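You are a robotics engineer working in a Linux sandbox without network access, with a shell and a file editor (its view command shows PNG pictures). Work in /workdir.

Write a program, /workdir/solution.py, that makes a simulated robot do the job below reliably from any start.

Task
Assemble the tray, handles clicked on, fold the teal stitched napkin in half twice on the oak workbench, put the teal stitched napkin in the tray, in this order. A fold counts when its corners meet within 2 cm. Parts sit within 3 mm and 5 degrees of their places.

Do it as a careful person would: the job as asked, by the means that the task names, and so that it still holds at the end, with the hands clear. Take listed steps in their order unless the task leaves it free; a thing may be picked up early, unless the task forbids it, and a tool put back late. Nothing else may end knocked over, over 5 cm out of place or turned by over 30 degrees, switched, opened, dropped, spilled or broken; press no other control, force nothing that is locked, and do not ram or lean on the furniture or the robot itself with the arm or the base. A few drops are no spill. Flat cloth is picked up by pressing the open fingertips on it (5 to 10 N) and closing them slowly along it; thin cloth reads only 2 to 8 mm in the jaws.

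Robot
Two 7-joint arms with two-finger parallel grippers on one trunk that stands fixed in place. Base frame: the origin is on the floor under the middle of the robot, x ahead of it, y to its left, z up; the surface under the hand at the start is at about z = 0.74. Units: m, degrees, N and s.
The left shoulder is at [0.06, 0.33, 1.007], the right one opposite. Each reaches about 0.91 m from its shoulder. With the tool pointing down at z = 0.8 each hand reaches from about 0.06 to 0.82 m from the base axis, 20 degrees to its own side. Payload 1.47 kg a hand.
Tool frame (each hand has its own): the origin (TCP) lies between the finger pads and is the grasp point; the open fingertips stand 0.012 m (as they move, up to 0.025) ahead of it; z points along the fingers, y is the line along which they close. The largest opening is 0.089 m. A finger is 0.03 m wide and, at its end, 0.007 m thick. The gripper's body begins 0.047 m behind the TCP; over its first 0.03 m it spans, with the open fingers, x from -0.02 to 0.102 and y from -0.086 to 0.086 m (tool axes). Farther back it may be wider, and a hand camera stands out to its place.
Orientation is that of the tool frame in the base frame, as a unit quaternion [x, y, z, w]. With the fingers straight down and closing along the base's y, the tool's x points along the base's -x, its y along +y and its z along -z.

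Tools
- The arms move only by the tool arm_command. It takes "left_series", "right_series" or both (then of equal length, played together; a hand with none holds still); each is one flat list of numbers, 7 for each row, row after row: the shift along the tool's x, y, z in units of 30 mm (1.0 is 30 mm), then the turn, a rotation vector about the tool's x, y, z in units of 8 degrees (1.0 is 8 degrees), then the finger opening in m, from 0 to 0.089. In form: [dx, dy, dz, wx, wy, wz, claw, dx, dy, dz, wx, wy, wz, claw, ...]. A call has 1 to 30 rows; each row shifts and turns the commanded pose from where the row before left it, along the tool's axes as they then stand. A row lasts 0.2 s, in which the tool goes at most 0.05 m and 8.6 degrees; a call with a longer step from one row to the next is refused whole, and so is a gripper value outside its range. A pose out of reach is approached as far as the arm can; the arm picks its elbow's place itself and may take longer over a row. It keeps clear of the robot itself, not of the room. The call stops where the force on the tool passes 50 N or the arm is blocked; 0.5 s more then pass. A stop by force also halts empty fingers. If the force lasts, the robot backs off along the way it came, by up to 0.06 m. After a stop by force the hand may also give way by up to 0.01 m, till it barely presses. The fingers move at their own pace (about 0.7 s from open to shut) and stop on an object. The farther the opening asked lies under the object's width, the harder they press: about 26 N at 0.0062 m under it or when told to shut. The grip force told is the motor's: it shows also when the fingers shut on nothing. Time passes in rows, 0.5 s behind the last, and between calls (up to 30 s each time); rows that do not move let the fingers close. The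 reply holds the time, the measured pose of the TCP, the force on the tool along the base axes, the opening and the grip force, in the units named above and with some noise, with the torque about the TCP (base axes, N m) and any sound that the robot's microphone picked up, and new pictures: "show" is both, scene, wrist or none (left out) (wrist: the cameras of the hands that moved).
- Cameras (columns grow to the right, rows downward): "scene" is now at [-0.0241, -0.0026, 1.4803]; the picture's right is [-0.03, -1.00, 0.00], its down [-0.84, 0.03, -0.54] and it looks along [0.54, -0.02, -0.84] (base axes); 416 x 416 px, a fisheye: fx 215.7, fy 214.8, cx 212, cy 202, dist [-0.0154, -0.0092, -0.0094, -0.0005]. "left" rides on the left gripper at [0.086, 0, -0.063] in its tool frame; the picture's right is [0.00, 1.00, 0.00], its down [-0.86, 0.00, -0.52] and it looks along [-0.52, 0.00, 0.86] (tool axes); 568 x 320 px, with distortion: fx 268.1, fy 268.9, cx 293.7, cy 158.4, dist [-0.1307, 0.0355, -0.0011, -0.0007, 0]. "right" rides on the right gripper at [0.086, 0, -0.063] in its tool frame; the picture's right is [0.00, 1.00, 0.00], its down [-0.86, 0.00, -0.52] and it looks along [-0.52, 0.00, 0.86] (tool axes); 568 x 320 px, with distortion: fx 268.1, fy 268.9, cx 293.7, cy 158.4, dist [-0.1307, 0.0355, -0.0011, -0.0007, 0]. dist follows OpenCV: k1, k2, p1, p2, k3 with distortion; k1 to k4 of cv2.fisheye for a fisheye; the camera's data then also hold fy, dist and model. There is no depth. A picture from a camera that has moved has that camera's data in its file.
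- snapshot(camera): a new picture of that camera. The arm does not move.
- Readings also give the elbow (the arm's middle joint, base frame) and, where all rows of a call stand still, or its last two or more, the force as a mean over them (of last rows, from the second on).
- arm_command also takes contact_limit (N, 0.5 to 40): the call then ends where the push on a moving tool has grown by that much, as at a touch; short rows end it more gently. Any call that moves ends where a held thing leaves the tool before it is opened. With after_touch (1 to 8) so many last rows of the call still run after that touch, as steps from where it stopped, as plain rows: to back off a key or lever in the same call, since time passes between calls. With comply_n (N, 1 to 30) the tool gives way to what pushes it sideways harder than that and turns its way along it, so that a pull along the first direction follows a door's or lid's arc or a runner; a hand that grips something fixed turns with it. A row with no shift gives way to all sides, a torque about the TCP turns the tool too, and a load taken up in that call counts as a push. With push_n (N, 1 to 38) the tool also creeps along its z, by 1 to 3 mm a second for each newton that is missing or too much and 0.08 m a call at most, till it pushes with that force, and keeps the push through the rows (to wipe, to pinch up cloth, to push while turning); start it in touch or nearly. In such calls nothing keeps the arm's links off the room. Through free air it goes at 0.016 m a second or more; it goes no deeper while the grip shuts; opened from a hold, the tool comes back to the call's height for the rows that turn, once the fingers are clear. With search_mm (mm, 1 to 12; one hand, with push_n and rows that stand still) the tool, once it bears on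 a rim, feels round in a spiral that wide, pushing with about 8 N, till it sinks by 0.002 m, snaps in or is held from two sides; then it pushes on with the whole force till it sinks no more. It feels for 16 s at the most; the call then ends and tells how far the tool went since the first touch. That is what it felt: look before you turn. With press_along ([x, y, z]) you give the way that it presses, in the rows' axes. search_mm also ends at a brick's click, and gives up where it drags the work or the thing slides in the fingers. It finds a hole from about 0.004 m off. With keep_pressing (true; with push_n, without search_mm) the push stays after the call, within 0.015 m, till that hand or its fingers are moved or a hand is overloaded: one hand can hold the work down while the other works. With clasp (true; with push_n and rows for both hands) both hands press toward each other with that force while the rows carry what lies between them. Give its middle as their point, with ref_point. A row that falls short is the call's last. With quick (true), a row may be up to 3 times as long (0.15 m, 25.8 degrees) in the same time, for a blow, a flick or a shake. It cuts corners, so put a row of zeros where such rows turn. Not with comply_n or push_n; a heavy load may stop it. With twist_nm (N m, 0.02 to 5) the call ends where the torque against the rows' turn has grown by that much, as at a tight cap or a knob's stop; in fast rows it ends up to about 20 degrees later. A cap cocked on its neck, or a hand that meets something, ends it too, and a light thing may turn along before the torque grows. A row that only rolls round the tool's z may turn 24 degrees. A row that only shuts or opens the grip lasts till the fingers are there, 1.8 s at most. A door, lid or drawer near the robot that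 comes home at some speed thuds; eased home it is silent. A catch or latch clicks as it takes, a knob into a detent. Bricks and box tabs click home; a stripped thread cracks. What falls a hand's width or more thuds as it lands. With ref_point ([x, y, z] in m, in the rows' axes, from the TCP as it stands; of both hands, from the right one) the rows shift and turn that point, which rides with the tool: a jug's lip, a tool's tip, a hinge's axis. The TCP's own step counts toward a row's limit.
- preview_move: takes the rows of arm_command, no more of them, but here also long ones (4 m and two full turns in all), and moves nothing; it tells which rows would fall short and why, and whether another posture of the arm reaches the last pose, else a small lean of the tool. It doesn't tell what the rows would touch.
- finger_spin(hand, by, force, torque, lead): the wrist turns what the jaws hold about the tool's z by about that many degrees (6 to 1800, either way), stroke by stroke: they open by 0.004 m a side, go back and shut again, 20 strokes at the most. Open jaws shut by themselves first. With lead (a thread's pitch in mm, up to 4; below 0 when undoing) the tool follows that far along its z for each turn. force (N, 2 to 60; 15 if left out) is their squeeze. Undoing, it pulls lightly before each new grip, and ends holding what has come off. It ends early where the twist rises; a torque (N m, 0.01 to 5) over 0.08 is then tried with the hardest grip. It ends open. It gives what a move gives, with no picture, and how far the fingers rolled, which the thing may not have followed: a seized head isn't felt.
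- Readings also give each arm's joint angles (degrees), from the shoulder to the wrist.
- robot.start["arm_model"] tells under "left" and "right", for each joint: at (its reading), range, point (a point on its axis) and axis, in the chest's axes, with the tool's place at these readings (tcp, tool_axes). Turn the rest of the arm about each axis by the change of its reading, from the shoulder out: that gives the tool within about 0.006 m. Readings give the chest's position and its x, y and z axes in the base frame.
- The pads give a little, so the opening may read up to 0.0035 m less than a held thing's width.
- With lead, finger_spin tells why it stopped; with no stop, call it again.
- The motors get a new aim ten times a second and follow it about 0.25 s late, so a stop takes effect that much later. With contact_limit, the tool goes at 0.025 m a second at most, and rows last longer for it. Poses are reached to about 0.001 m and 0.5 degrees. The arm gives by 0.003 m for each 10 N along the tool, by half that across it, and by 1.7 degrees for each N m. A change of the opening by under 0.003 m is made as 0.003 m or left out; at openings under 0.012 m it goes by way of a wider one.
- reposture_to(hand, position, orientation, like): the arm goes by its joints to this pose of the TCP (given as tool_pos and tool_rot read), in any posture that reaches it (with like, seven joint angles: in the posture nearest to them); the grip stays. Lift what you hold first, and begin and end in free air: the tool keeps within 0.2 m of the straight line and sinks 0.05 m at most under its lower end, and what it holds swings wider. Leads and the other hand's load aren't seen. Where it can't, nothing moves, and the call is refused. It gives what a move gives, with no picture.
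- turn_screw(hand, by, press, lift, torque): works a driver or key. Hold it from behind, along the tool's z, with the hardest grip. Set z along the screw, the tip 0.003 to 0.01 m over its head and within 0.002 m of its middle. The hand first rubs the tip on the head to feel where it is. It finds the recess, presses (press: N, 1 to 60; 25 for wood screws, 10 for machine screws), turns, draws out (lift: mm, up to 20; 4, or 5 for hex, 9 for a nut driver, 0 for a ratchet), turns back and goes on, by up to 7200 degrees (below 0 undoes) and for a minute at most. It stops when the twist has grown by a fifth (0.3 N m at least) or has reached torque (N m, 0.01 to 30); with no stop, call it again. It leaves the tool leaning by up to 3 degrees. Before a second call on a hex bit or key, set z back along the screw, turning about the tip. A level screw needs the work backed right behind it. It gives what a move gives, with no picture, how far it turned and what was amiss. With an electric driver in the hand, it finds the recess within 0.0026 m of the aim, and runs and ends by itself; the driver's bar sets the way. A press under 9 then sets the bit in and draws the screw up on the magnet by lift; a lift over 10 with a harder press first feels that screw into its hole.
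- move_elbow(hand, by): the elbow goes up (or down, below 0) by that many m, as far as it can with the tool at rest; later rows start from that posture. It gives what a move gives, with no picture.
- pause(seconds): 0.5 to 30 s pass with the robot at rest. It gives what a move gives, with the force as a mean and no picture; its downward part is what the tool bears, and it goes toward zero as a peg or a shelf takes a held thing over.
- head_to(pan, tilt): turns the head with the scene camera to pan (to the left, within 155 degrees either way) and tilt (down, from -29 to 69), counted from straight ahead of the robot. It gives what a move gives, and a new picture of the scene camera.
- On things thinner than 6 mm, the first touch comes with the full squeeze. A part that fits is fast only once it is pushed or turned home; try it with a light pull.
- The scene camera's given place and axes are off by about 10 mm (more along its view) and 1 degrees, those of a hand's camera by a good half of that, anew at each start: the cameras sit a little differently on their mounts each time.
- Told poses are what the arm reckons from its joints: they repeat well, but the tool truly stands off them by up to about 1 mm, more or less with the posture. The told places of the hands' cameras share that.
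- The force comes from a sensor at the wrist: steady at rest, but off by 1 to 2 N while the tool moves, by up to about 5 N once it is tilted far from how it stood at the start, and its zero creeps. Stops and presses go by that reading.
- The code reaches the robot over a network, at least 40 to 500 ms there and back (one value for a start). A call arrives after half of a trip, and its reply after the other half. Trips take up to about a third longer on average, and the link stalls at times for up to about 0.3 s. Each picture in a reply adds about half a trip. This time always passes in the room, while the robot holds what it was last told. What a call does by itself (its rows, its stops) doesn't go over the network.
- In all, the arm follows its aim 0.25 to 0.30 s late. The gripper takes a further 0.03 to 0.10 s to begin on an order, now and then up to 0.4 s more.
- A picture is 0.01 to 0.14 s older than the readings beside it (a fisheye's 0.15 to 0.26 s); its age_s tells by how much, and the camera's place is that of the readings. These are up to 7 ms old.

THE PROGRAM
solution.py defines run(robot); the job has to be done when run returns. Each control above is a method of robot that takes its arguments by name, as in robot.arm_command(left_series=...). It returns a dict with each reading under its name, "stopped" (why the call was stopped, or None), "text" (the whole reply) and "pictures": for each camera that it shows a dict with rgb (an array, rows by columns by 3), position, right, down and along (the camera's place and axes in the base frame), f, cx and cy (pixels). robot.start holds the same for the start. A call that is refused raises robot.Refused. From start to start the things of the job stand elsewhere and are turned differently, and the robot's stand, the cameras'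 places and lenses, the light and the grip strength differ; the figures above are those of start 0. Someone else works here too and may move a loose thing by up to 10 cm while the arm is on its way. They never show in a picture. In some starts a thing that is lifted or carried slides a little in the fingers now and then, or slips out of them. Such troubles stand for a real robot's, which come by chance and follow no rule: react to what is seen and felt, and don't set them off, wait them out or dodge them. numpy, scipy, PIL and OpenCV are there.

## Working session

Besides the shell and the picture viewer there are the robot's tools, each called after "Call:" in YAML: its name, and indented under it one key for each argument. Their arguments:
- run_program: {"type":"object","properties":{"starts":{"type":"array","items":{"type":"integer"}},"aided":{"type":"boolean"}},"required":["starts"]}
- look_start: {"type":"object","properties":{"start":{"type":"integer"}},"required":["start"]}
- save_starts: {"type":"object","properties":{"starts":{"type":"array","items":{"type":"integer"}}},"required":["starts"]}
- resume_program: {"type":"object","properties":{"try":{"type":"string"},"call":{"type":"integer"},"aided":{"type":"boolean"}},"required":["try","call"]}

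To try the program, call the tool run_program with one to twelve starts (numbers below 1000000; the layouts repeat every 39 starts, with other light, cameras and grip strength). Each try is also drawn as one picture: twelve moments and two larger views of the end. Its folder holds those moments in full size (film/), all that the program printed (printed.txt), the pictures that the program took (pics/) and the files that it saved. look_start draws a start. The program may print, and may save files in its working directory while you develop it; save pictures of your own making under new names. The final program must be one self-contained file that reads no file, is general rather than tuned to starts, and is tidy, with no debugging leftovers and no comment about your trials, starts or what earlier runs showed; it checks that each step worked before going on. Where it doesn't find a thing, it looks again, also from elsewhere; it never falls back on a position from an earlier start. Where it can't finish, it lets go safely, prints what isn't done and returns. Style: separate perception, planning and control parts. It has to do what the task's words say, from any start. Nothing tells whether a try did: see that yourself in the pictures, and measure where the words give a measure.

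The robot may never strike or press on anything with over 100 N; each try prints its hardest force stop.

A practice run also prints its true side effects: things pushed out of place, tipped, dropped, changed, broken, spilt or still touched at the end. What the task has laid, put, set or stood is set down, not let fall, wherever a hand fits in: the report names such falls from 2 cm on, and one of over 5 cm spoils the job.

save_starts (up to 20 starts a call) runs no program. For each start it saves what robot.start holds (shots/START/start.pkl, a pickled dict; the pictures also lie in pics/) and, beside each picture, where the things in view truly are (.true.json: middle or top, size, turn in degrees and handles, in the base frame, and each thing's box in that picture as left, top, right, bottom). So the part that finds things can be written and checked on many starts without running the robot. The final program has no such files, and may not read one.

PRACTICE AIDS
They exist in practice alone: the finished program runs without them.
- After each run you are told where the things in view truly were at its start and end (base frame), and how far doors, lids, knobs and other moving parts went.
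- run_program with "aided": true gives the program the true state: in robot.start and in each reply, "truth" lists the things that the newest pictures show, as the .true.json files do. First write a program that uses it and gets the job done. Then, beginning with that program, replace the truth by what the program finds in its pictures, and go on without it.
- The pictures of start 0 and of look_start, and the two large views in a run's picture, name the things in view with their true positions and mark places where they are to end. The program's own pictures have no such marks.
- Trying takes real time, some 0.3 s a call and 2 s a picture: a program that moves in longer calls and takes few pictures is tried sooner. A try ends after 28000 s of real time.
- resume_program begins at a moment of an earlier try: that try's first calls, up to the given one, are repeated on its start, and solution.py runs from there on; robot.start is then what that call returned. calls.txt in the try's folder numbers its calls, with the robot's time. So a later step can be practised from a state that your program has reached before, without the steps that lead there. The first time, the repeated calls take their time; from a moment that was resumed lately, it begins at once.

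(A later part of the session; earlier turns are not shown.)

```bash
cd /workdir; cat src/60_tray.py
```

```text
# ======================================================================================
# The job: keeping track of the kit
# ======================================================================================
class Scout:
    """Finds the kit and its parts with the right hand's camera, and finds them again when they have moved."""

    def __init__(self, place):
        self.place, self.arm = place, place.right
        self.bench = None

    @property
    def kit(self):
        return self.place.kit

    def find_kit(self, attempt):
        self.place.park(self.arm)
        view = self.place.overview(pan=(-5, -25, 15)[attempt % 3])
        pose = spot_kit(view, np.array([0.68, -0.05, 0.0]), 0.3, np.arange(-180.0, 180.0, 4.0))
        if pose is None:
            raise Mishap("the tray kit is not in sight")
        self.place.kit, self.bench = Kit(pose), free_bench(view, BENCH_LEVEL)
        middle, ahead = pose(Z * Kit.FLOOR), heading(pose.p - self.arm.reach.shoulder)
        views = [self.place.look_at(self.arm, middle, distance, ahead + turned, slant)
                 for distance, turned, slant in ((0.29, -100, -20), (0.2, -20, -10), (0.24, 70, 0))]
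        pose, share = calibrate(views, self.kit, (30, 30, 0.25, 5))
        if share < 0.8:
            raise Mishap("the tray's base was not made out")
        self.place.kit = Kit(pose)

    def calibrate_left(self, attempt):
        left = self.place.left
        self.place.park(self.arm)
        middle, ahead = self.kit.pose(Z * Kit.FLOOR), heading(self.kit.pose.p - left.reach.shoulder)
        views = [self.place.look_at(left, middle, distance, ahead + turned + 10 * attempt, slant)
                 for distance, turned, slant in ((0.3, 35, 5), (0.2, -25, -10))]
        self.place.park(left)
        pose, share = calibrate(views, self.kit, (0.3, 0.3, 0.1, 0.1))
        if share < 0.8 or length(pose.p - self.kit.pose.p) > 4 * MM:
            self.find_kit(attempt)
            raise Mishap("the left hand did not make out the tray's base")

    def track_tray(self, views, radius=7 * MM, by_walls=True):
        """Update the tray's place from these views; tells whether they show it about where it was."""
        pose, share = fit_tray(views, self.kit, [side for side in self.kit.sides if side.fitted and by_walls], radius)
        if share > 0.6:
            self.kit.move_to(pose)
        return share > 0.6

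    def locate_tray(self):
        """Find the tray again; walls that no longer show in their places count as loose."""
        for attempt in range(3):
            views = self.place.look_twice(self.arm, self.kit.pose(Z * Kit.FLOOR), 0.26)
            if self.track_tray(views, 0.02) or self.track_tray(views, 0.02, by_walls=False):
                break
            self.place.park(self.arm)
            view = self.place.overview(pan=(-5, -25, 15)[attempt])
            pose = spot_kit(view, self.kit.pose.p, 0.2, self.kit.pose.yaw + np.arange(-60.0, 61.0, 2.0))
            if pose:
                self.kit.move_to(pose)
                self.bench = free_bench(view, BENCH_LEVEL)
        else:
            raise Mishap("the tray is not in sight")
        for side in self.kit.sides:
            if side.fitted and not shows_side(views, side, self.kit):
                side.fitted = False
                raise Mishap(f"a {side.kind} has left its place")

    def is_in_tray(self, part):
        return np.abs(self.kit.pose.inv()(part.middle)[:2]).max() < 0.1

    def locate(self, part):
        measure, search = ((self.measure_handle, self.search_for_handle) if part.kind == "handle"
                           else (self.measure_side, self.search_for_side))
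        if not measure(part):
            believed = self.kit.pose
            self.locate_tray()
            if length(self.kit.pose.p - believed.p) < 5 * MM or not measure(part):
                search(part)

    def measure_side(self, side):
        """Look along the top of a side that stands; tells whether it was found."""
        if side.pose.tilt > 25 or side.pose.p[2] > self.kit.level + 0.035:
            return False
        top = side.pose(Z * 0.034)
        outward = heading(top - self.arm.reach.shoulder)
        facing = min((side.pose.yaw, side.pose.yaw + 180), key=lambda f: abs(wrap(f - outward)))
        views = self.place.look_twice(self.arm, top, 0.21, facing, -5)
        if self.is_in_tray(side) and not self.track_tray(views):
            return False
        pose, share = fit_standing_side(views, side, self.kit)
        is_found = share > 0.6 and all(length(pose.p - other.pose.p) > 8 * MM for other in self.kit.sides if other is not side)
        if is_found:
            side.pose = pose
        return is_found

    def search_for_side(self, side):
        """Look where the side was last, then where it may have got to."""
        lost_at = at_level(side.middle, self.kit.level)
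        places = [lost_at, self.kit.pose([0.0, -0.2, 0.0]), self.kit.pose([0.0, 0.0, 0.0]), lost_at - 0.2 * X,
                  self.kit.pose([-0.2, -0.2, 0.0]), self.kit.pose([0.0, -0.45, 0.0])]
        for target in places:
            for distance in (0.36, 0.27):
                views = self.place.look_twice(self.arm, target, distance, slant=6)
                views.append(self.place.look_at(self.arm, target, distance, slant=-22))
                pose, score = find_side(views, side, self.kit)
                is_stray = length(pose.p - self.kit.pose([0.0, -0.15, 0.0])) > 0.45 and length(pose.p - lost_at) > 0.12
                if score < 0.3 or is_stray or self.kit.is_taken(side, pose):
                    break
                target = pose(side.centre)
            else:
                if score > 0.5:
                    side.pose = pose
                    if pose.tilt < 10:
                        self.measure_side(side)
                    return
        raise Mishap(f"a {side.kind} is not in sight")

    def measure_handle(self, handle, near=None):
        """Look closely at a handle from two or more sides; tells whether it was found."""
        near = handle.middle if near is None else near
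        others = [other.pose for other in self.kit.handles if other is not handle]
        for _ in range(3):
            views = self.place.look_twice(self.arm, near, 0.19)
            if self.is_in_tray(handle):
                self.track_tray(views)
            pose = find_handle(views, near, self.kit, others, handle)
            if pose is None:
                views.append(self.place.look_at(self.arm, near, 0.19, slant=-25))
                pose = find_handle(views, near, self.kit, others, handle)
            if pose is None:
                break
            handle.pose = self.kit.settled(handle, pose)
            if length(handle.middle - near) < 0.017:
                return True
            near = handle.middle
        return False

    def search_for_handle(self, handle):
        lost_at, others = handle.middle, [other for other in self.kit.handles if other is not handle]
        for shift in ((0, 0), (-0.15, 0.1), (-0.15, -0.2), (0.1, 0.15), (0.1, -0.2)):
            view = self.place.look_at(self.arm, at_level(lost_at + [*shift, 0.0], self.kit.level), 0.36)
            for point in spot_handles(view, self.kit.level + 8 * MM):
                if all(length((point - other.middle)[:2]) > 0.04 for other in others) and self.measure_handle(handle, point):
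                    return
        raise Mishap("a handle is not in sight")

    def find_handles(self):
        """Look over the board and round it until both handles are known."""
        for target, distance, turned in (((0, -0.2), 0.36, 0), ((-0.08, -0.36), 0.3, 25), ((0.08, -0.3), 0.3, -25),
                                         ((0, 0), 0.36, 0), ((-0.2, -0.15), 0.36, 0), ((0, -0.55), 0.36, 0)):
            if len(self.kit.handles) == 2:
                return
            view = self.place.look_at(self.arm, self.kit.pose([*target, 0.0]), distance, self.kit.pose.yaw + turned)
            for point in spot_handles(view, self.kit.level + 8 * MM):
                if len(self.kit.handles) < 2 and all(length((point - h.middle)[:2]) > 0.045 for h in self.kit.handles):
                    handle = Part("handle", Pose(point - Z * 17 * MM))
                    self.kit.handles.append(handle)
                    if not self.measure_handle(handle, point):
                        self.kit.handles.remove(handle)


# ======================================================================================
# The job: the tray
# ======================================================================================
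class TrayBuilder:
    """Fits the four sides and the two handles; the right hand does the fitting."""

    ATTEMPTS = 12
    # Where a part rests on the tray just beside its place: along it, inwards and up (mm).
    PERCH = {"plain side": (0, 20, 4), "notched side": (8, 20, 34), "handle": (28, 4, 18)}
    # Where it is tried, one after the other: along it and across it (mm).
    CROSS = [(0, 0), (-1, 0), (1, 0), (0, -1), (0, 1), (-2, 0), (2, 0), (0, -2), (0, 2)]
    TRIALS = {"plain side": np.zeros((2, 2)), "notched side": 1.5 * np.array(CROSS), "handle": 1.2 * np.array(CROSS[:5])}

    def __init__(self, place, scout):
        self.place, self.scout, self.arm, self.helper = place, scout, place.right, place.left

    @property
    def kit(self):
        return self.place.kit

    # ---- the steps --------------------------------------------------------------------
    def survey(self):
        for arm in (self.helper, self.arm):
            arm.reposture(self.place.parking(arm))
        self.retry(self.scout.find_kit)
        self.retry(self.scout.calibrate_left)
        self.scout.find_handles()

    def fit_sides(self):
        def check_and_fit(_):
            for side in self.kit.sides:
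                side.fitted = False
            self.fit_loose_sides()

        self.retry(check_and_fit)

    def fit_handles(self):
        def fit_handle_on_walls(_):
            self.fit_loose_sides()
            self.fit(handle)

        for seat in Kit.SEATS:
            self.scout.find_handles()
            loose = [handle for handle in self.kit.handles if not handle.fitted]
            if not loose:
                raise Failed("a handle was not found")
            handle = min(loose, key=lambda h: h.pose.tilt)
            handle.place = seat
            self.retry(fit_handle_on_walls)

    def inspect(self):
        """Make sure that the walls still stand, with brass on both seats."""
        self.scout.locate_tray()
        view = self.place.look_at(self.arm, self.kit.pose(Z * Kit.FLOOR), 0.28)
        spots = spot_handles(view, self.kit.level + Kit.WALL_TOP + 5 * MM)
        if not all(side.fitted for side in self.kit.sides):
            raise Failed("a side is not in its place")
        if not all(any(length((spot - self.kit.pose(seat.p))[:2]) < 0.02 for spot in spots) for seat in Kit.SEATS):
            raise Failed("a handle is not in its place")

    def retry(self, step):
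        """Try a step until it works, setting down what is held after each mishap."""
        for attempt in range(self.ATTEMPTS):
            try:
                self.come_clear()
                return step(attempt)
            except Mishap as mishap:
                print(f"Mishap: {mishap}.")
                reason = mishap
        raise Failed(reason)

    def come_clear(self):
        """Empty both hands and bring the left one out of the way."""
        if self.helper.load and self.arm.load:
            self.release(self.helper)
        for arm in (self.helper, self.arm):
            if arm.load:
                self.put_aside(arm)
            if arm is self.helper and length(arm.pose.p - self.place.parking(arm).p) > 0.05:
                arm.move(arm.pose.shifted(-0.05 * arm.pose.R[:, 2]))
                self.place.park(arm)

    def let_go(self):
        """Set down what is still held: on the free bench, or else on what is under the hand."""
        try:
            self.come_clear()
        finally:
            for arm in (self.helper, self.arm):
                if arm.load:
                    arm.feel_towards(arm.pose.raised(self.kit.level - arm.pose.p[2]), 3, 5 * MM)
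                    self.release(arm)

    def fit_loose_sides(self):
        for side in self.kit.sides:
            if not side.fitted:
                for handle in self.kit.handles:
                    if not handle.fitted:
                        self.clear_away(handle, side)
                self.fit(side)

    def clear_away(self, handle, side):
        """Take a handle off the base, unless it is hard to get at and not yet in the side's way."""
        def is_on_base():
            return np.abs(self.kit.pose.inv()(handle.pose(handle.outline))[:, :2]).max(1).min() < 0.105

        for _ in range(4):
            if not is_on_base():
                return
            if (keeps_clear(handle.pose(handle.outline), side.boxes(self.kit.pose @ side.place), 0.012)
                    and not plan_loose_grasp(self.arm.reach, handle, self.place.solids(handle))):
                return
            self.scout.locate(handle)
            if is_on_base():
                self.stand_up(handle)
        raise Mishap("a handle stays on the tray's base")

    def fit(self, part):
        for attempt in range(6):
            self.scout.locate(part)
            if part.clicked or part.kind != "handle" and self.is_home(part):
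                self.accept(part)
                return
            if part.kind == "plain side" and self.take_out_notched_side():
                continue
            plan = plan_fitting(self.arm.reach, part, self.kit.pose @ part.place, self.place.solids(part))
            if not plan:
                self.stand_up(part)
            elif self.is_nearly_at(part, plan[1]) and attempt < 3:
                self.reseat(part, *plan)
            else:
                self.insert(part, *plan)
        raise Mishap(f"a {part.kind} did not stay in its place")

    def accept(self, part):
        """Note that the part is in its place; until a notched side locks it, a plain one may be off along its groove."""
        home = self.kit.pose @ part.place
        slip = home.inv()(part.pose.p)[0] if part.kind == "plain side" else 0.0
        part.pose, part.fitted = home @ Pose(slip * X), True
        if part.kind == "notched side":
            for wall in self.kit.sides[:2]:
                wall.pose = self.kit.pose @ wall.place

    def take_out_notched_side(self):
        """Take away a notched side that is in the way of the plain ones; tells whether there was one."""
        for side in self.kit.sides[:1:-1]:
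            if self.scout.is_in_tray(side):
                side.fitted = False
                self.scout.locate(side)
            if self.scout.is_in_tray(side):
                if not self.stand_aside(side):
                    self.stand_up(side)
                return True
        return False

    def is_home(self, side):
        off = (self.kit.pose @ side.place).inv() @ side.pose
        play = (2.6, 3.5, 2) if side.kind == "plain side" else (2.4, 2.4, 2)
        return np.all(np.abs(off.p) / MM < play) and off.tilt < 1.5 and abs(off.R[1, 0]) < 0.07

    @staticmethod
    def is_nearly_at(part, goal):
        """Whether a plain side has its foot in its groove, or a handle rests on its seat."""
        off = goal.inv() @ part.pose
        play = {"plain side": (45, 2.5, 2.5), "notched side": (0, 0, 0), "handle": (2.4, 2.4, 3)}[part.kind]
        return np.all(np.abs(off.p) / MM < play) and abs(off.yaw) < 4

    # ---- handling ---------------------------------------------------------------------
    def take(self, arm, part, grasp):
        tool = part.pose @ grasp.tool
        arm.opening = grasp.opening
        above = tool.shifted(-0.035 * tool.R[:, 2] if part.pose.tilt > 10 else Z * 0.035)
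        self.place.travel(arm, above, rest=1)
        if arm.feel_towards(tool, 6, 5 * MM) and length(arm.pose.p - tool.p) > 4 * MM:
            arm.move(above)
            raise Mishap(f"the fingers met something on the way to a {part.kind}")
        arm.grip(0.0)
        if abs(arm.width - grasp.width) > 3.5 * MM:
            arm.grip(grasp.opening)
            arm.move(above)
            raise Mishap(f"the fingers missed a {part.kind}")
        off = tool.inv() @ arm.pose
        grasp.tool = grasp.tool.nudged(np.r_[off.p * [1, 0, 1], rotation_vector(off.R) * Y])
        arm.take_load(part, grasp)

    def carry(self, arm, pose):
        self.place.travel(arm, pose @ arm.grasp.tool, rest=2)

    def set_down(self, arm, pose):
        """Lower the held part on to what is under the pose and leave it there."""
        self.carry(arm, pose.raised(SAG + 5 * MM))
        arm.feel_towards((pose @ arm.grasp.tool).raised(-8 * MM), 3, 2 * MM)
        self.release(arm)

    def release(self, arm):
        arm.give_up_load()
        arm.grip(arm.grasp.opening)
        arm.move(arm.pose.raised(0.055))

    def put_aside(self, arm, axes=None):
        """Set the held part down on the free bench, turned as it is or as the axes tell."""
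        part = arm.load
        laid = Pose(R=part.pose.R if axes is None else axes)
        laid = laid.shifted(-at_level(laid(part.centre), (laid @ arm.grasp.tool)(arm.outline())[:, 2].min()))
        self.set_down(arm, laid.shifted(plan_spot(self.scout.bench, self.kit, part, [(arm.reach, laid @ arm.grasp.tool)])))

    def stand_up(self, part):
        """Stand a part that lies on the free bench, or at least bring it to where that is easier."""
        plan = plan_loose_grasp(self.arm.reach, part, self.place.solids(part)) if part.misses < 2 else None
        part.misses = part.misses + 1 if plan else 0
        if plan is None:
            self.make_room(part)
            return
        grasp, passable = plan
        self.take(self.arm, part, grasp)
        part.misses = 0
        if not passable:
            top_towards_robot = turn(Z, 180 - heading(part.pose.R[:, 2])) @ part.pose.R
            self.put_aside(self.arm, part.pose.upright().R if part.pose.tilt < 45 else top_towards_robot)
            return
        held, second = plan_handover(part, grasp)
        needs = [(self.arm.reach, held @ grasp.tool), (self.helper.reach, held @ second.tool)]
        self.carry(self.arm, held.shifted(plan_spot(self.scout.bench, self.kit, part, needs)))
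        self.hand_over(part, second)
        self.put_aside(self.helper, turn(Z, held.yaw))
        self.place.park(self.helper)

    def make_room(self, part):
        """Take away a side that stands close to the part, or else push the part into the open."""
        for side in self.kit.sides:
            if side is not part and not side.fitted and not keeps_clear(part.pose(part.outline), side.boxes(), 0.025):
                if self.scout.measure_side(side) and self.stand_aside(side):
                    return
        tool, stroke = plan_push(self.arm.reach, part, self.kit)
        above = tool.shifted(-0.035 * tool.R[:, 2])
        self.arm.grip(0.0)
        self.place.travel(self.arm, above, rest=1)
        if self.arm.feel_towards(tool, 3):
            self.arm.move(self.arm.pose.raised(1.5 * MM))
        self.arm.feel_towards(self.arm.pose.shifted(stroke), 3)
        part.pose = part.pose.shifted(at_level(self.arm.pose.p - tool.p, 0.0))
        self.arm.move(self.arm.pose.shifted(-3 * MM * unit(stroke)), self.arm.pose.shifted(above.p - tool.p))

    def stand_aside(self, side):
        """Move a side that stands to the free bench; tells whether there was a way to take it."""
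        plan = plan_fitting(self.arm.reach, side, side.pose.upright(), self.place.solids(side))
        if plan:
            self.take(self.arm, side, plan[0])
            self.unwedge(side)
            self.put_aside(self.arm, side.pose.upright().R)
        return bool(plan)

    def hand_over(self, part, grasp):
        """Pass the part from the right hand to the left."""
        tool = part.pose @ grasp.tool
        ready = tool.shifted(-0.06 * tool.R[:, 2])
        self.helper.opening = grasp.opening
        self.place.travel(self.helper, ready.shifted([0.0, 0.04, 0.0]))
        self.helper.move(ready, rest=2)
        if part.kind == "handle":
            views = [self.helper.look(), self.arm.look()]
            pose, share, _ = fit_handle([BrassPatch(view, part.middle, self.arm.boxes()) for view in views], part.pose)
            if share > 0.7:
                self.arm.grasp.tool, tool = pose.inv() @ self.arm.pose, pose @ grasp.tool
        self.helper.move(tool.shifted(-0.04 * tool.R[:, 2]))
        self.helper.feel_towards(tool, 6, 5 * MM)
        self.helper.grip(0.0)
        if abs(self.helper.width - grasp.width) > 3 * MM:
            self.helper.grip(grasp.opening)
            raise Mishap(f"the left hand missed a {part.kind}")
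        self.helper.take_load(part, grasp)
        self.arm.give_up_load()
        self.arm.grip(self.arm.grasp.opening)
        self.arm.move(self.arm.pose.shifted(-0.05 * self.arm.pose.R[:, 2]), self.arm.pose.shifted([0.0, -0.16, 0.08]))

    # ---- fitting ----------------------------------------------------------------------
    def insert(self, part, grasp, goal):
        """Take the part and lower it into its place; where it catches, lift it and try just beside."""
        goal, (along, inwards, up) = self.kit.pose.inv() @ goal, np.array(self.PERCH[part.kind]) * MM
        inward, hover, is_notched = -unit(at_level(goal.p, 0.0)), up + 6 * MM, part.kind == "notched side"
        self.take(self.arm, part, grasp)
        if is_notched:
            self.unwedge(part)
        self.sight(goal.shifted(0.02 * inward + Z * (hover + SAG)))
        lengthwise = max((goal.R[:, 0], -goal.R[:, 0]), key=lambda way: way @ self.kit.pose.inv()(self.arm.reach.shoulder))
        perch, home = self.kit.pose @ goal.shifted(along * lengthwise + inwards * inward + up * Z), self.kit.pose @ goal
        entry = plan_entry(self.kit, home) if is_notched else home
        self.sound(perch)
        for shift in self.TRIALS[part.kind] * MM:
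            self.arm.line_up(entry @ Pose([*shift, hover]) @ grasp.tool)
            gap = self.thread(part, home) if is_notched else self.lower(part, home)
            if gap < (4 if part.kind == "handle" else 10) * MM:
                if part.kind == "handle":
                    self.click(part)
                self.release(self.arm)
                return
            self.arm.move(self.arm.pose.raised(hover - gap), step=0.012)
            if is_notched and min(abs(gap - 0.017), abs(gap - 0.034)) > 2.5 * MM:
                self.sound(perch)
        raise Mishap(f"a {part.kind} did not go home")

    def reseat(self, part, grasp, goal):
        """Set a part right without lifting it out."""
        self.take(self.arm, part, grasp)
        if part.kind == "handle":
            self.click(part)
        else:
            self.arm.feel_towards((goal @ grasp.tool).raised(MM), 4, 2 * MM)
            self.arm.press_down(3)
        self.release(self.arm)

    def unwedge(self, side):
        """Level a held notched side that hangs askew in the slots, as it would draw the plain sides out with it."""
        if self.scout.is_in_tray(side) and 1.5 < side.pose.tilt < 10:
            level = side.pose.upright().raised(Kit.WALL_AT * abs(side.pose.R[2, 0]))
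            self.arm.move(level @ self.arm.grasp.tool, step=2 * MM)

    def sight(self, pose):
        """Hold the part at this pose of the tray's frame, and measure the tray from there."""
        for _ in range(2):
            self.carry(self.arm, self.kit.pose @ pose)
            if self.scout.track_tray([self.arm.look()]):
                return
            self.scout.locate_tray()
        self.carry(self.arm, self.kit.pose @ pose)

    def sound(self, perch):
        """Touch the held part down on the perch, to level it and to learn how low it hangs in the fingers."""
        arm, tool = self.arm, perch @ self.arm.grasp.tool
        arm.move(tool.raised(SAG + 6 * MM), rest=1)
        if not arm.feel_towards(tool.raised(-6 * MM), 3):
            raise Mishap("the tray was not felt under the held part")
        arm.grasp.tool = arm.grasp.tool.raised(arm.pose.p[2] - tool.p[2])
        arm.move(arm.pose.raised(7 * MM), step=0.012)

    def gap(self, home):
        """How far the held part is above its place."""
        return (self.arm.pose @ self.arm.grasp.tool.inv()).p[2] - home.p[2]

    def thread(self, side, home):
        """Lower a notched side through the slots, too gently for it to turn in the fingers, and on into its groove."""
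        while self.gap(home) > 0.012:
            if self.arm.feel_towards(self.arm.pose.raised(0.01 - self.gap(home)), 2.5, 0.8 * MM):
                caught_at = self.gap(home)
                self.arm.press_down(3)
                if self.gap(home) > max(caught_at - 1.5 * MM, 0.012):
                    if caught_at > 0.025 or not self.slide_in(home.R[:, 1], (2, -4, 6, -4)):
                        return self.gap(home)
        return self.lower(side, home)

    def lower(self, part, home):
        """Lower the held part as far as it goes; gives how far it stays above its place."""
        along, across, _ = home.R.T
        for _ in range(5):
            self.arm.feel_towards(self.arm.pose.raised(-self.gap(home) - 3 * MM), 5)
            caught_at = self.gap(home)
            self.arm.press_down(8 if caught_at < 9 * MM else 5)
            if not (4 if part.kind == "handle" else 2) * MM < self.gap(home) < 0.025:
                break
            if self.gap(home) < caught_at - 2 * MM:
                continue
            way = along if caught_at > 0.014 else across
            if not self.slide_in(way if way @ (home.p - part.pose.p) > 0 else -way):
                break
        return self.gap(home)

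    def slide_in(self, way, strokes=(2, -4, 6, -8, 4)):
        """Slide the held part to and fro (mm) under a light push; tells whether it sank."""
        level = self.arm.pose.p[2]
        for stroke in strokes:
            self.arm.press_down(3, self.arm.pose.shifted(way * stroke * MM), rest=2)
            if self.arm.pose.p[2] < level - 1.5 * MM:
                return True
        return False

    def click(self, handle):
        """Press ever harder until the handle snaps on, or slides in the fingers."""
        level = self.arm.pose.p[2]
        for force in (17, 21, 25, 29, 34):
            self.arm.press_down(force, rest=3)
            handle.clicked = "snap" in self.place.link.heard
            if handle.clicked or self.arm.pose.p[2] < level - 6 * MM:
                return
```

```bash
cd /workdir; cat src/70_napkin.py src/45_cloth_plan.py src/35_cloth.py src/90_run.py
```

```text
# ======================================================================================
# The job: the napkin
# ======================================================================================
class NapkinFolder:
    """Draws the napkin near, folds it with both hands, again with the left one, and lays it in the tray."""

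    ATTEMPTS = 20
    FINE = 0.025  # the finger opening for pinching one layer
    BIAS = {"left": -0.5 * MM, "right": -2 * MM}
    # For pinching the end of two layers, in turn: the opening, the way in from the end, and the length the hem takes up.
    END_PINCHES = [(0.052, 0.034, 4.5 * MM), (0.04, 0.03, 9 * MM), (0.06, 0.038, 9 * MM)]
    # Jaws that stop between these widths are propped apart by a crumple, and the lower layer is loose.
    PROPPED, REOPEN = (5.3 * MM, 7.3 * MM), 0.018
    STROKE = 5
    STROKES = [(0.0, 0.027), (-0.04, 0.032), (0.04, 0.032)]

    def __init__(self, place, scout):
        self.place, self.scout, self.link = place, scout, place.link
        self.left, self.right = place.left, place.right
        self.layout = self.side = self.last_seen = None
        self.strokes, self.pinches, self.end_pinches = [], {}, itertools.cycle(self.END_PINCHES)

    @property
    def kit(self):
        return self.place.kit

    # ---- the steps --------------------------------------------------------------------
    def fold(self):
        self.retry(self.next_fold)

    def put_in_tray(self):
        self.retry(self.next_carry)

    def retry(self, step):
        """Repeat a step until it tells that all is done, letting go after each mishap."""
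        reason = "the napkin would not lie as it should"
        for _ in range(self.ATTEMPTS):
            try:
                if step():
                    return
            except Mishap as mishap:
                print(f"Mishap: {mishap}.")
                reason = mishap
                self.let_go()
        raise Failed(reason)

    def next_fold(self):
        """Look at the napkin and do what is due; tells whether it is folded twice."""
        self.place.park(self.right)
        if not self.layout:
            y = Layout.lane(self.kit)
            view = self.place.look_at(self.left, np.array([0.32, y, BENCH_LEVEL]), 0.32, 0)
            self.layout = Layout(self.kit, bench_front(view, y))
        outline = self.find()
        self.side = self.side or np.sqrt(outline.area)
        if outline.covers([self.side, self.side], 0.02):
            off = self.layout.open.inv() @ outline.frame
            if length(off.p) > 0.012 or abs(off.yaw) > 5:
                self.draw(outline, self.layout.open)
            else:
                self.fold_first(outline)
        elif outline.covers([self.side / 2, self.side], 0.025):
            self.fold_second(outline)
        elif self.is_quartered(outline):
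            if not self.strokes:
                return True
            self.stroke(outline, *self.strokes.pop(0))
        else:
            raise Failed("the napkin lies crumpled")
        return False

    def next_carry(self):
        """Take the folded napkin to the tray, unless it lies there; tells whether it does."""
        self.place.park(self.left)
        self.scout.locate_tray()
        view = self.place.look_at(self.right, self.kit.pose(Z * Kit.FLOOR), 0.26)
        outline = find_outline(view, self.kit, self.kit.level + Kit.FLOOR + 3 * MM)
        if outline and np.abs(self.kit.pose.inv()(outline.frame.p)[:2]).max() < 0.1:
            if not self.is_quartered(outline) or np.abs(self.kit.pose.inv()(outline.edge)[:, :2]).max() > Kit.WALL_AT + 5 * MM:
                raise Failed("the napkin does not lie flat in the tray")
            return True
        self.place.park(self.right)
        square = self.find()
        if not self.is_quartered(square):
            raise Failed("the napkin has come unfolded")
        self.carry(square)
        return False

    # ---- looking ----------------------------------------------------------------------
    def find(self):
        """The napkin's whole outline, seen from straight above."""
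        y = Layout.lane(self.kit)
        places = [[self.kit.pose.p[0], y + 0.05], [0.45, y], [0.42, 0.0], [0.72, y + 0.1], [0.45, y + 0.2], [0.4, -0.15]]
        for target in ([] if self.last_seen is None else [self.last_seen]) + places:
            distance = 0.3 if target is self.last_seen else 0.4
            for _ in range(3):
                outline = find_outline(self.place.look_at(self.left, at_level(target, CLOTH_LEVEL), distance, 0), self.kit)
                if outline is None:
                    break
                is_centred = length(outline.frame.p[:2] - target[:2]) < 0.04
                target = outline.frame.p
                if outline.is_whole and is_centred:
                    self.last_seen = target
                    return outline
                distance = 0.3 if outline.is_whole else 0.4
        raise Mishap("the napkin is not in sight")

    def is_quartered(self, outline):
        return outline.covers([self.side / 2, self.side / 2], 0.035)

    @staticmethod
    def is_left_behind(view, end):
        """Whether cloth still lies where the near half of a lifted end lay."""
        return cloth_share(view, end(np.mgrid[-0.045:-0.015:7j, 0.0:0.05:11j, 0:0:1j].reshape(3, -1).T)) > 0.15

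    def outline_in(self, view):
        outline = find_outline(view, self.kit)
        if outline is None:
            raise Mishap("the napkin is not where it was")
        return outline

    # ---- working the cloth --------------------------------------------------------------
    def draw(self, outline, goal):
        """Press the open fingers on the napkin's near edge and slide it to the goal."""
        arm, hold = self.left, tool_on(X * (0.022 - outline.size[0] / 2), 0, WIDE_OPEN)
        self.hover(arm, outline.frame @ hold, WIDE_OPEN)
        arm.move((outline.frame @ hold).raised(3 * MM))
        arm.press_down(4)
        end = goal @ hold
        arm.move(Pose(at_level(end.p, arm.pose.p[2]), end.R), step=0.012, push_n=4)
        self.rise([arm], 0.05)
        self.last_seen = goal.p

    def fold_first(self, outline):
        frame, reach = outline.frame, outline.size[1] / 2 - 0.018
        tools = {}
        for arm, y in ((self.left, reach), (self.right, -reach)):
            guess = outline.centred(frame @ Pose(Y * y))
            self.hover(arm, tool_on(guess.p, frame.yaw + 90, self.FINE), self.FINE)
            middle = self.outline_in(arm.look()).centred(guess)
            if length(middle.p - guess.p) > 5 * MM:
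                raise Mishap("the napkin is not where it was")
            tools[arm] = tool_on(middle(X * self.BIAS[arm.hand]), frame.yaw + 90, self.FINE)
        self.pinch(tools, 8)
        if min(arm.width for arm in tools) < 0.8 * MM:
            raise Mishap("a hand got no hold of the napkin")
        self.drape(tools, frame, self.layout.first_crease, self.FINE)

    def fold_second(self, outline):
        arm, line, (opening, flap, slack) = self.left, outline.centre_line(), next(self.end_pinches)
        half = outline.extent(line)
        self.hover(arm, tool_on(line(X * (half - flap)), line.yaw - 90, opening), opening)
        end = self.outline_in(arm.look()).extent(line)
        if abs(end - half) > 6 * MM:
            raise Mishap("the napkin is not where it was")
        start = line @ Pose(X * (end - flap))
        self.pinch({arm: tool_on(start.p, line.yaw - 90, opening)}, 10)
        for _ in range(3):
            if self.PROPPED[0] < arm.width < self.PROPPED[1]:
                self.work_fingers([arm], [*np.arange(0.012, self.REOPEN, 4 * MM), *np.arange(self.REOPEN, 0.011, -3 * MM), 0.0, 0.0, 0.0], push_n=10)
        hold = start.inv() @ arm.pose

        def goal(rest):
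            """Where the pinch belongs when so much of the strip lies ahead of it."""
            return start @ Pose([2 * (half - rest) + slack, 2 * MM, 0.0])

        def follow(frames):
            arm.move(*[frame @ hold for frame in frames], step=0.012, rest=2)

        rising = plan_turnover(start, goal(2 * half - flap - opening / 2), [0.1, 0.2, 0.35, 0.5, 0.65])
        follow(rising)
        view = arm.look()
        if self.is_left_behind(view, line @ Pose(X * end)):
            follow([*rising[::-1], start.raised(3 * MM)])
            self.unpinch(drift=-0.5)
            raise Mishap("a layer of the napkin stayed behind")
        over = goal(end - flap + self.outline_in(view).extent(line.reversed()))
        follow(plan_turnover(start, over, [0.8, 0.9, 1.0]))
        self.unclasp(0.03)
        arm.move((over @ hold).shifted(0.06 * Z - 0.01 * line.R[:, 0]), step=0.008)
        self.last_seen, self.strokes = line(-X * half / 2), list(self.STROKES)

    def stroke(self, outline, aside, inset):
        """Pin the quartered napkin near its crease with one fingertip, and sweep the other out over its loose ends."""
        arm, opening = self.left, 0.012
        tool = tool_on(outline.frame([aside, outline.size[1] / 2 - inset, 4 * MM]), outline.frame.yaw, opening)
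        self.hover(arm, tool, opening)
        arm.move(tool.raised(4 * MM))
        self.spread([arm], WIDE_OPEN, 0.5, 6 * MM)

    def carry(self, square):
        plans = {arm: plan_carry(arm.reach, square, self.kit) for arm in (self.left, self.right)}
        arm = max(plans, key=lambda arm: min(arm.reach.spare(pose) for pose in plans[arm]))
        take, over, give = plans[arm]
        self.place.park(self.place.other(arm))
        self.hover(arm, take, WIDE_OPEN)
        if not square.is_shown_by(arm.look()):
            raise Mishap("the napkin is not where it was")
        self.pinch({arm: take}, 6, 4 * MM)
        if arm.width < 2 * MM:
            raise Mishap("the hand got no hold of the napkin")
        give, believed = give.raised(arm.pose.p[2] - take.p[2]), self.kit.pose
        arm.move(Pose(at_level(arm.pose.p, over.p[2]), arm.pose.R), over, step=0.02, rest=3)
        self.scout.track_tray([arm.look()])
        give = self.kit.pose @ believed.inv() @ give
        arm.move(give.raised(0.06), step=0.012)
        if arm.feel_towards(give.raised(5 * MM), 5, 5 * MM) and arm.pose.p[2] > give.p[2] + 0.015:
            arm.move(over, step=0.012)
            raise Mishap("the hand met something on the way into the tray")
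        self.unpinch()
        self.rise([arm], 0.06)

    def hover(self, arm, tool, opening):
        arm.opening = opening
        for _ in range(2):
            self.place.travel(arm, tool.raised(0.04), rest=2)
            if not arm.is_wound_up:
                break

    def rise(self, arms, height):
        self.link.move({arm: [arm.pose.raised(height)] for arm in arms})

    def work_fingers(self, arms, openings, **options):
        self.link.play({arm: [[0.0] * 6 + [float(opening)] for opening in openings] for arm in arms}, **options)
        for arm in arms:
            arm.opening = float(openings[-1])

    def pinch(self, tools, push, pace=3 * MM):
        opening = next(iter(tools)).opening
        self.link.move({arm: [tool.raised(0.02), tool.raised(4 * MM)] for arm, tool in tools.items()})
        self.work_fingers(tools, [opening] * 5, push_n=push)
        self.work_fingers(tools, [*np.arange(opening - pace, 0.011, -pace), 0.0, 0.0, 0.0], push_n=push)
        self.pinches = {arm: (arm.pose, opening) for arm in tools}

    def spread(self, arms, wide, drift, pace):
        """Press the fingertips down, open them, and lift them; the tool drifts along its y by a share of the opening."""
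        openings = np.linspace(0.012, wide, int((wide - 0.012) / pace) + 2)
        self.work_fingers(arms, [next(iter(arms)).opening] * 5, push_n=self.STROKE)
        shift = drift * (openings[1] - openings[0]) / 0.03
        rows = [[0.0, shift, 0.0, 0.0, 0.0, 0.0, opening] for opening in openings[1:]] + [[0.0] * 6 + [wide]]
        self.link.play({arm: rows for arm in arms}, push_n=self.STROKE)
        for arm in arms:
            arm.opening = wide
        self.rise(arms, 0.03)

    def unpinch(self, drift=0.0):
        """Undo the pinches on what lies under them: the opening fingertips smooth the cloth out again."""
        pinches, self.pinches = self.pinches, {}
        self.spread(pinches, min(max(opening for _, opening in pinches.values()) + 0.015, WIDE_OPEN), drift, 4 * MM)

    def unclasp(self, opening):
        """Let the pinched cloth go just above where it is to lie."""
        pinches, self.pinches = self.pinches, {}
        self.work_fingers(pinches, [opening] * 4)

    def drape(self, arms, fold_line, crease, opening):
        """Lift the pinched fold line, trail the cloth down with its crease at the given place, and let go."""
        holds = {arm: fold_line.inv() @ arm.pose for arm in arms}
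        holds = {arm: hold.shifted(Y * np.sign(hold.p[1]) * 1.5 * MM) for arm, hold in holds.items()}

        def follow(frames, **options):
            self.link.move({arm: [frame @ hold for frame in frames] for arm, hold in holds.items()}, **options)

        over, down, away = plan_drape(fold_line, crease, self.side / 2 + 4 * MM - 0.4 * opening)
        self.last_seen = crease(-X * self.side / 4)
        follow(over, step=0.02, rest=3)
        follow(down, step=0.015, rest=1)
        self.unclasp(0.025)
        follow(away, step=0.01)

    def let_go(self):
        """Bring what the fingers hold back to where they took it, smooth it out there, and lift the hands."""
        if self.pinches:
            self.link.move({arm: [Pose(at_level(pose.p, max(arm.pose.p[2], pose.p[2])), pose.R), pose.raised(2 * MM)]
                            for arm, (pose, _) in self.pinches.items()}, step=0.012)
            self.unpinch()
        low = [arm for arm in (self.left, self.right) if arm.pose.p[2] < BENCH_LEVEL + 0.05]
        if low:
            self.rise(low, 0.04)


# ======================================================================================
# Planning: the napkin
#
# The first fold is made by pinching the fold line and lifting it, so that the halves hang side
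# by side, and trailing them down. For the second, one end is pinched and turned over on to the
# other; the hem that the pinch leaves is then stroked out.
# ======================================================================================
class Layout:
    """Where the napkin is folded: beside the board, near the bench's front edge."""

    def __init__(self, kit, front):
        y = self.lane(kit)
        self.open = Pose([front + 0.2, y, CLOTH_LEVEL])
        self.first_crease = Pose([front + 0.185, y, CLOTH_LEVEL])

    @staticmethod
    def lane(kit):
        return Box(kit.pose, *Kit.BOARD).high[1] + 0.138


def tool_on(point, facing, opening):
    """The upright tool with its fingertips at the point."""
    return Pose(point + Z * fingertip_depth(opening), tool_axes(facing))


def plan_drape(fold_line, crease, drop, lean=10.0, trail=0.03):
    """Frames that the fold line goes through: up and over, down to the crease's place, and away when let go.

    The cloth hangs `drop` below the fingers, and it is laid along the crease frame's x.
    """
    def at(x, height, leaning=0.0):
        return crease @ Pose([x, 0.0, height], turn(Y, leaning))

    back, high = -drop - trail - 0.02, drop + 0.02
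    start, swing = at(back, high), wrap(crease.yaw - fold_line.yaw)
    over = [Pose(at_level(fold_line.p + t * (start.p - fold_line.p), start.p[2]), turn(Z, fold_line.yaw + t * swing))
            for t in np.linspace(0.0, 1.0, 5)]
    down = [at(back + 0.005, drop + 0.004), at(back + 0.035, drop - 0.012), at(back + 0.035 + 0.6 * drop, 0.45 * drop, lean / 2),
            at(0.01 - trail, 0.025, lean), at(-0.008, 0.016, lean), at(0.0, 0.008, lean)]
    return over, down, [at(0.04, 0.008, lean), at(0.045, 0.06)]


def plan_turnover(start, end, stages, lean=20.0):
    """Frames on the arch over which a pinched end goes; the stages run from 0 to 1."""
    height = 0.45 * length(end.p - start.p)
    return [Pose(start.p + (end.p - start.p) * (1 - np.cos(t * np.pi)) / 2 + Z * (height * np.sin(t * np.pi) + 0.01 * t),
                 start.R @ turn(Y, -lean * t)) for t in stages]


def plan_carry(reach, square, kit):
    """The tool's poses for taking the folded napkin up, over the tray, and for setting it down on the tray's floor.

    The pinch gathers it into a ridge along its second crease, which is stiff enough to carry both ends.
    """
    take = tool_on(square.frame([-8 * MM, -4 * MM, 2.5 * MM]), square.frame.yaw, WIDE_OPEN)
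    floor = kit.pose.raised(Kit.FLOOR + 1.5 * MM)
    gives = [floor @ Pose(R=turn(Z, 90 * k)) @ square.frame.inv() @ take for k in range(4)]
    give = min(gives, key=lambda give: abs(reach.roll(give))
               + 60 * (not keeps_clear(give(gripper_outline(WIDE_OPEN)), kit.uprights(), 4 * MM)))
    return take, give.raised(0.145), give


# ======================================================================================
# Perception: the napkin
# ======================================================================================
CLOTH_LEVEL = BENCH_LEVEL + 1.5 * MM


class Outline:
    """The napkin's rim as one view shows it, with the least rectangle round it (its x roughly ahead)."""

    def __init__(self, rim, is_edge):
        self.edge, self.is_whole = rim[is_edge], bool(is_edge.all())
        flat = rim[:, :2].astype(np.float32)
        centre, size, angle = cv2.minAreaRect(flat)
        quarters = round(angle / 90)
        self.frame = Pose([*centre, rim[0, 2]], turn(Z, angle - 90 * quarters))
        self.size = np.roll(size, quarters)
        self.area = cv2.contourArea(flat)

    def extent(self, ray, band=8 * MM):
        """How far the napkin reaches along the x axis of the frame `ray`."""
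        points = ray.inv()(self.edge)
        along = points[(np.abs(points[:, 1]) < band) & (points[:, 0] > 0), 0]
        if len(along) < 4:
            raise Mishap("an edge of the napkin is not where it was")
        return np.median(along[along > along.max() - 4 * MM])

    def centred(self, ray):
        """The frame shifted along its x axis to midway between two edges."""
        return ray @ Pose(X * (self.extent(ray) - self.extent(ray.reversed())) / 2)

    def centre_line(self):
        """For a napkin halved towards the robot: the frame along its middle, parallel to its corners, x to the left."""
        rays = [(self.frame @ Pose(Y * y)).reversed() for y in (-0.105, 0.105)]
        right, left = (ray(X * self.extent(ray)) for ray in rays)
        line = Pose((left + right) / 2, turn(Z, heading(left - right)))
        return self.centred(line @ Pose([0.0, -self.size[1] / 4, MM]))

    def is_shown_by(self, view):
        """Whether another view, as far as it sees the rim, shows the napkin just inside it and none just outside."""
        outward = unit((self.edge - self.frame.p) * [1, 1, 0]) * 0.012
        inner, outer = (points[view.sees(points)] for points in (self.edge - outward, self.edge + outward))
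        return min(len(inner), len(outer)) > 10 and cloth_share(view, inner) > 0.7 and cloth_share(view, outer) < 0.3

    def covers(self, size, slack):
        """Whether it is a rectangle of about this size."""
        return bool(np.all(np.abs(self.size - size) < slack) and self.area > 0.8 * self.size.prod())


def cloth_mask(view, shade=0.3):
    red, blue, light = view.colours()
    return (blue - red > 0.27) & (light > -shade)


def cloth_share(view, points):
    """How many of these points the napkin covers in the view."""
    return sample(cloth_mask(view, 0.6).astype(np.float32), view.project(points)).mean()


def find_outline(view, kit, level=CLOTH_LEVEL):
    """The outline of the broadest white patch in the view, or None."""
    board = view.silhouette(Box(kit.pose, *Kit.BOARD)) > view.silhouette(Box(kit.pose, *Kit.BASE))
    covered = grown(board, 2) | grown(sum(view.silhouette(box) for box in view.fingers), 4)
    white = (cloth_mask(view) & ~covered).astype(np.uint8)
    depth = cv2.distanceTransform(white, cv2.DIST_L2, 3)
    if depth.max() < 12:
        return None
    labels = cv2.connectedComponents(white)[1]
    patch = (labels == labels.flat[np.argmax(depth)]).astype(np.uint8)
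    rim = cv2.findContours(patch, cv2.RETR_EXTERNAL, cv2.CHAIN_APPROX_NONE)[0][0][:, 0]
    return Outline(view.on_level(rim, level), view.inside(rim) & ~grown(covered, 1)[rim[:, 1], rim[:, 0]])


def bench_front(view, y):
    """How near to the robot the bench comes, at about this y."""
    red, blue, light = view.colours()
    bare, points = view.from_above((np.hypot(red, blue) < 0.15) & (light > -0.5), np.array([0.35, y, BENCH_LEVEL]), 0.25, 4 * MM)
    rows = np.flatnonzero((bare[:, 40:-40] > 0.5).mean(1) > 0.5)
    if len(rows) < 5:
        raise Mishap("the bench's edge is not in sight")
    return points[rows[0], 0, 0]


# ======================================================================================
# The job as a whole
# ======================================================================================
def run(robot):
    place = Workplace(robot)
    scout = Scout(place)
    tray, napkin = TrayBuilder(place, scout), NapkinFolder(place, scout)
    steps = [("looking over the bench", tray.survey), ("fitting the tray's sides", tray.fit_sides),
             ("clicking the handles on", tray.fit_handles), ("folding the napkin twice", napkin.fold),
             ("putting the napkin in the tray", napkin.put_in_tray), ("checking the tray", tray.inspect)]
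    try:
        while steps:
            steps[0][1]()
            steps.pop(0)
        print("Done: the tray is assembled and the folded napkin lies in it.")
    except (Failed, Mishap) as reason:
        print(f"Stopped: {reason}. Not done: {', '.join(name for name, _ in steps)}.")
    for wind_down in (napkin.let_go, tray.let_go, lambda: place.park(place.right)):
        try:
            wind_down()
        except Mishap as mishap:
            print(f"While letting go: {mishap}.")
```

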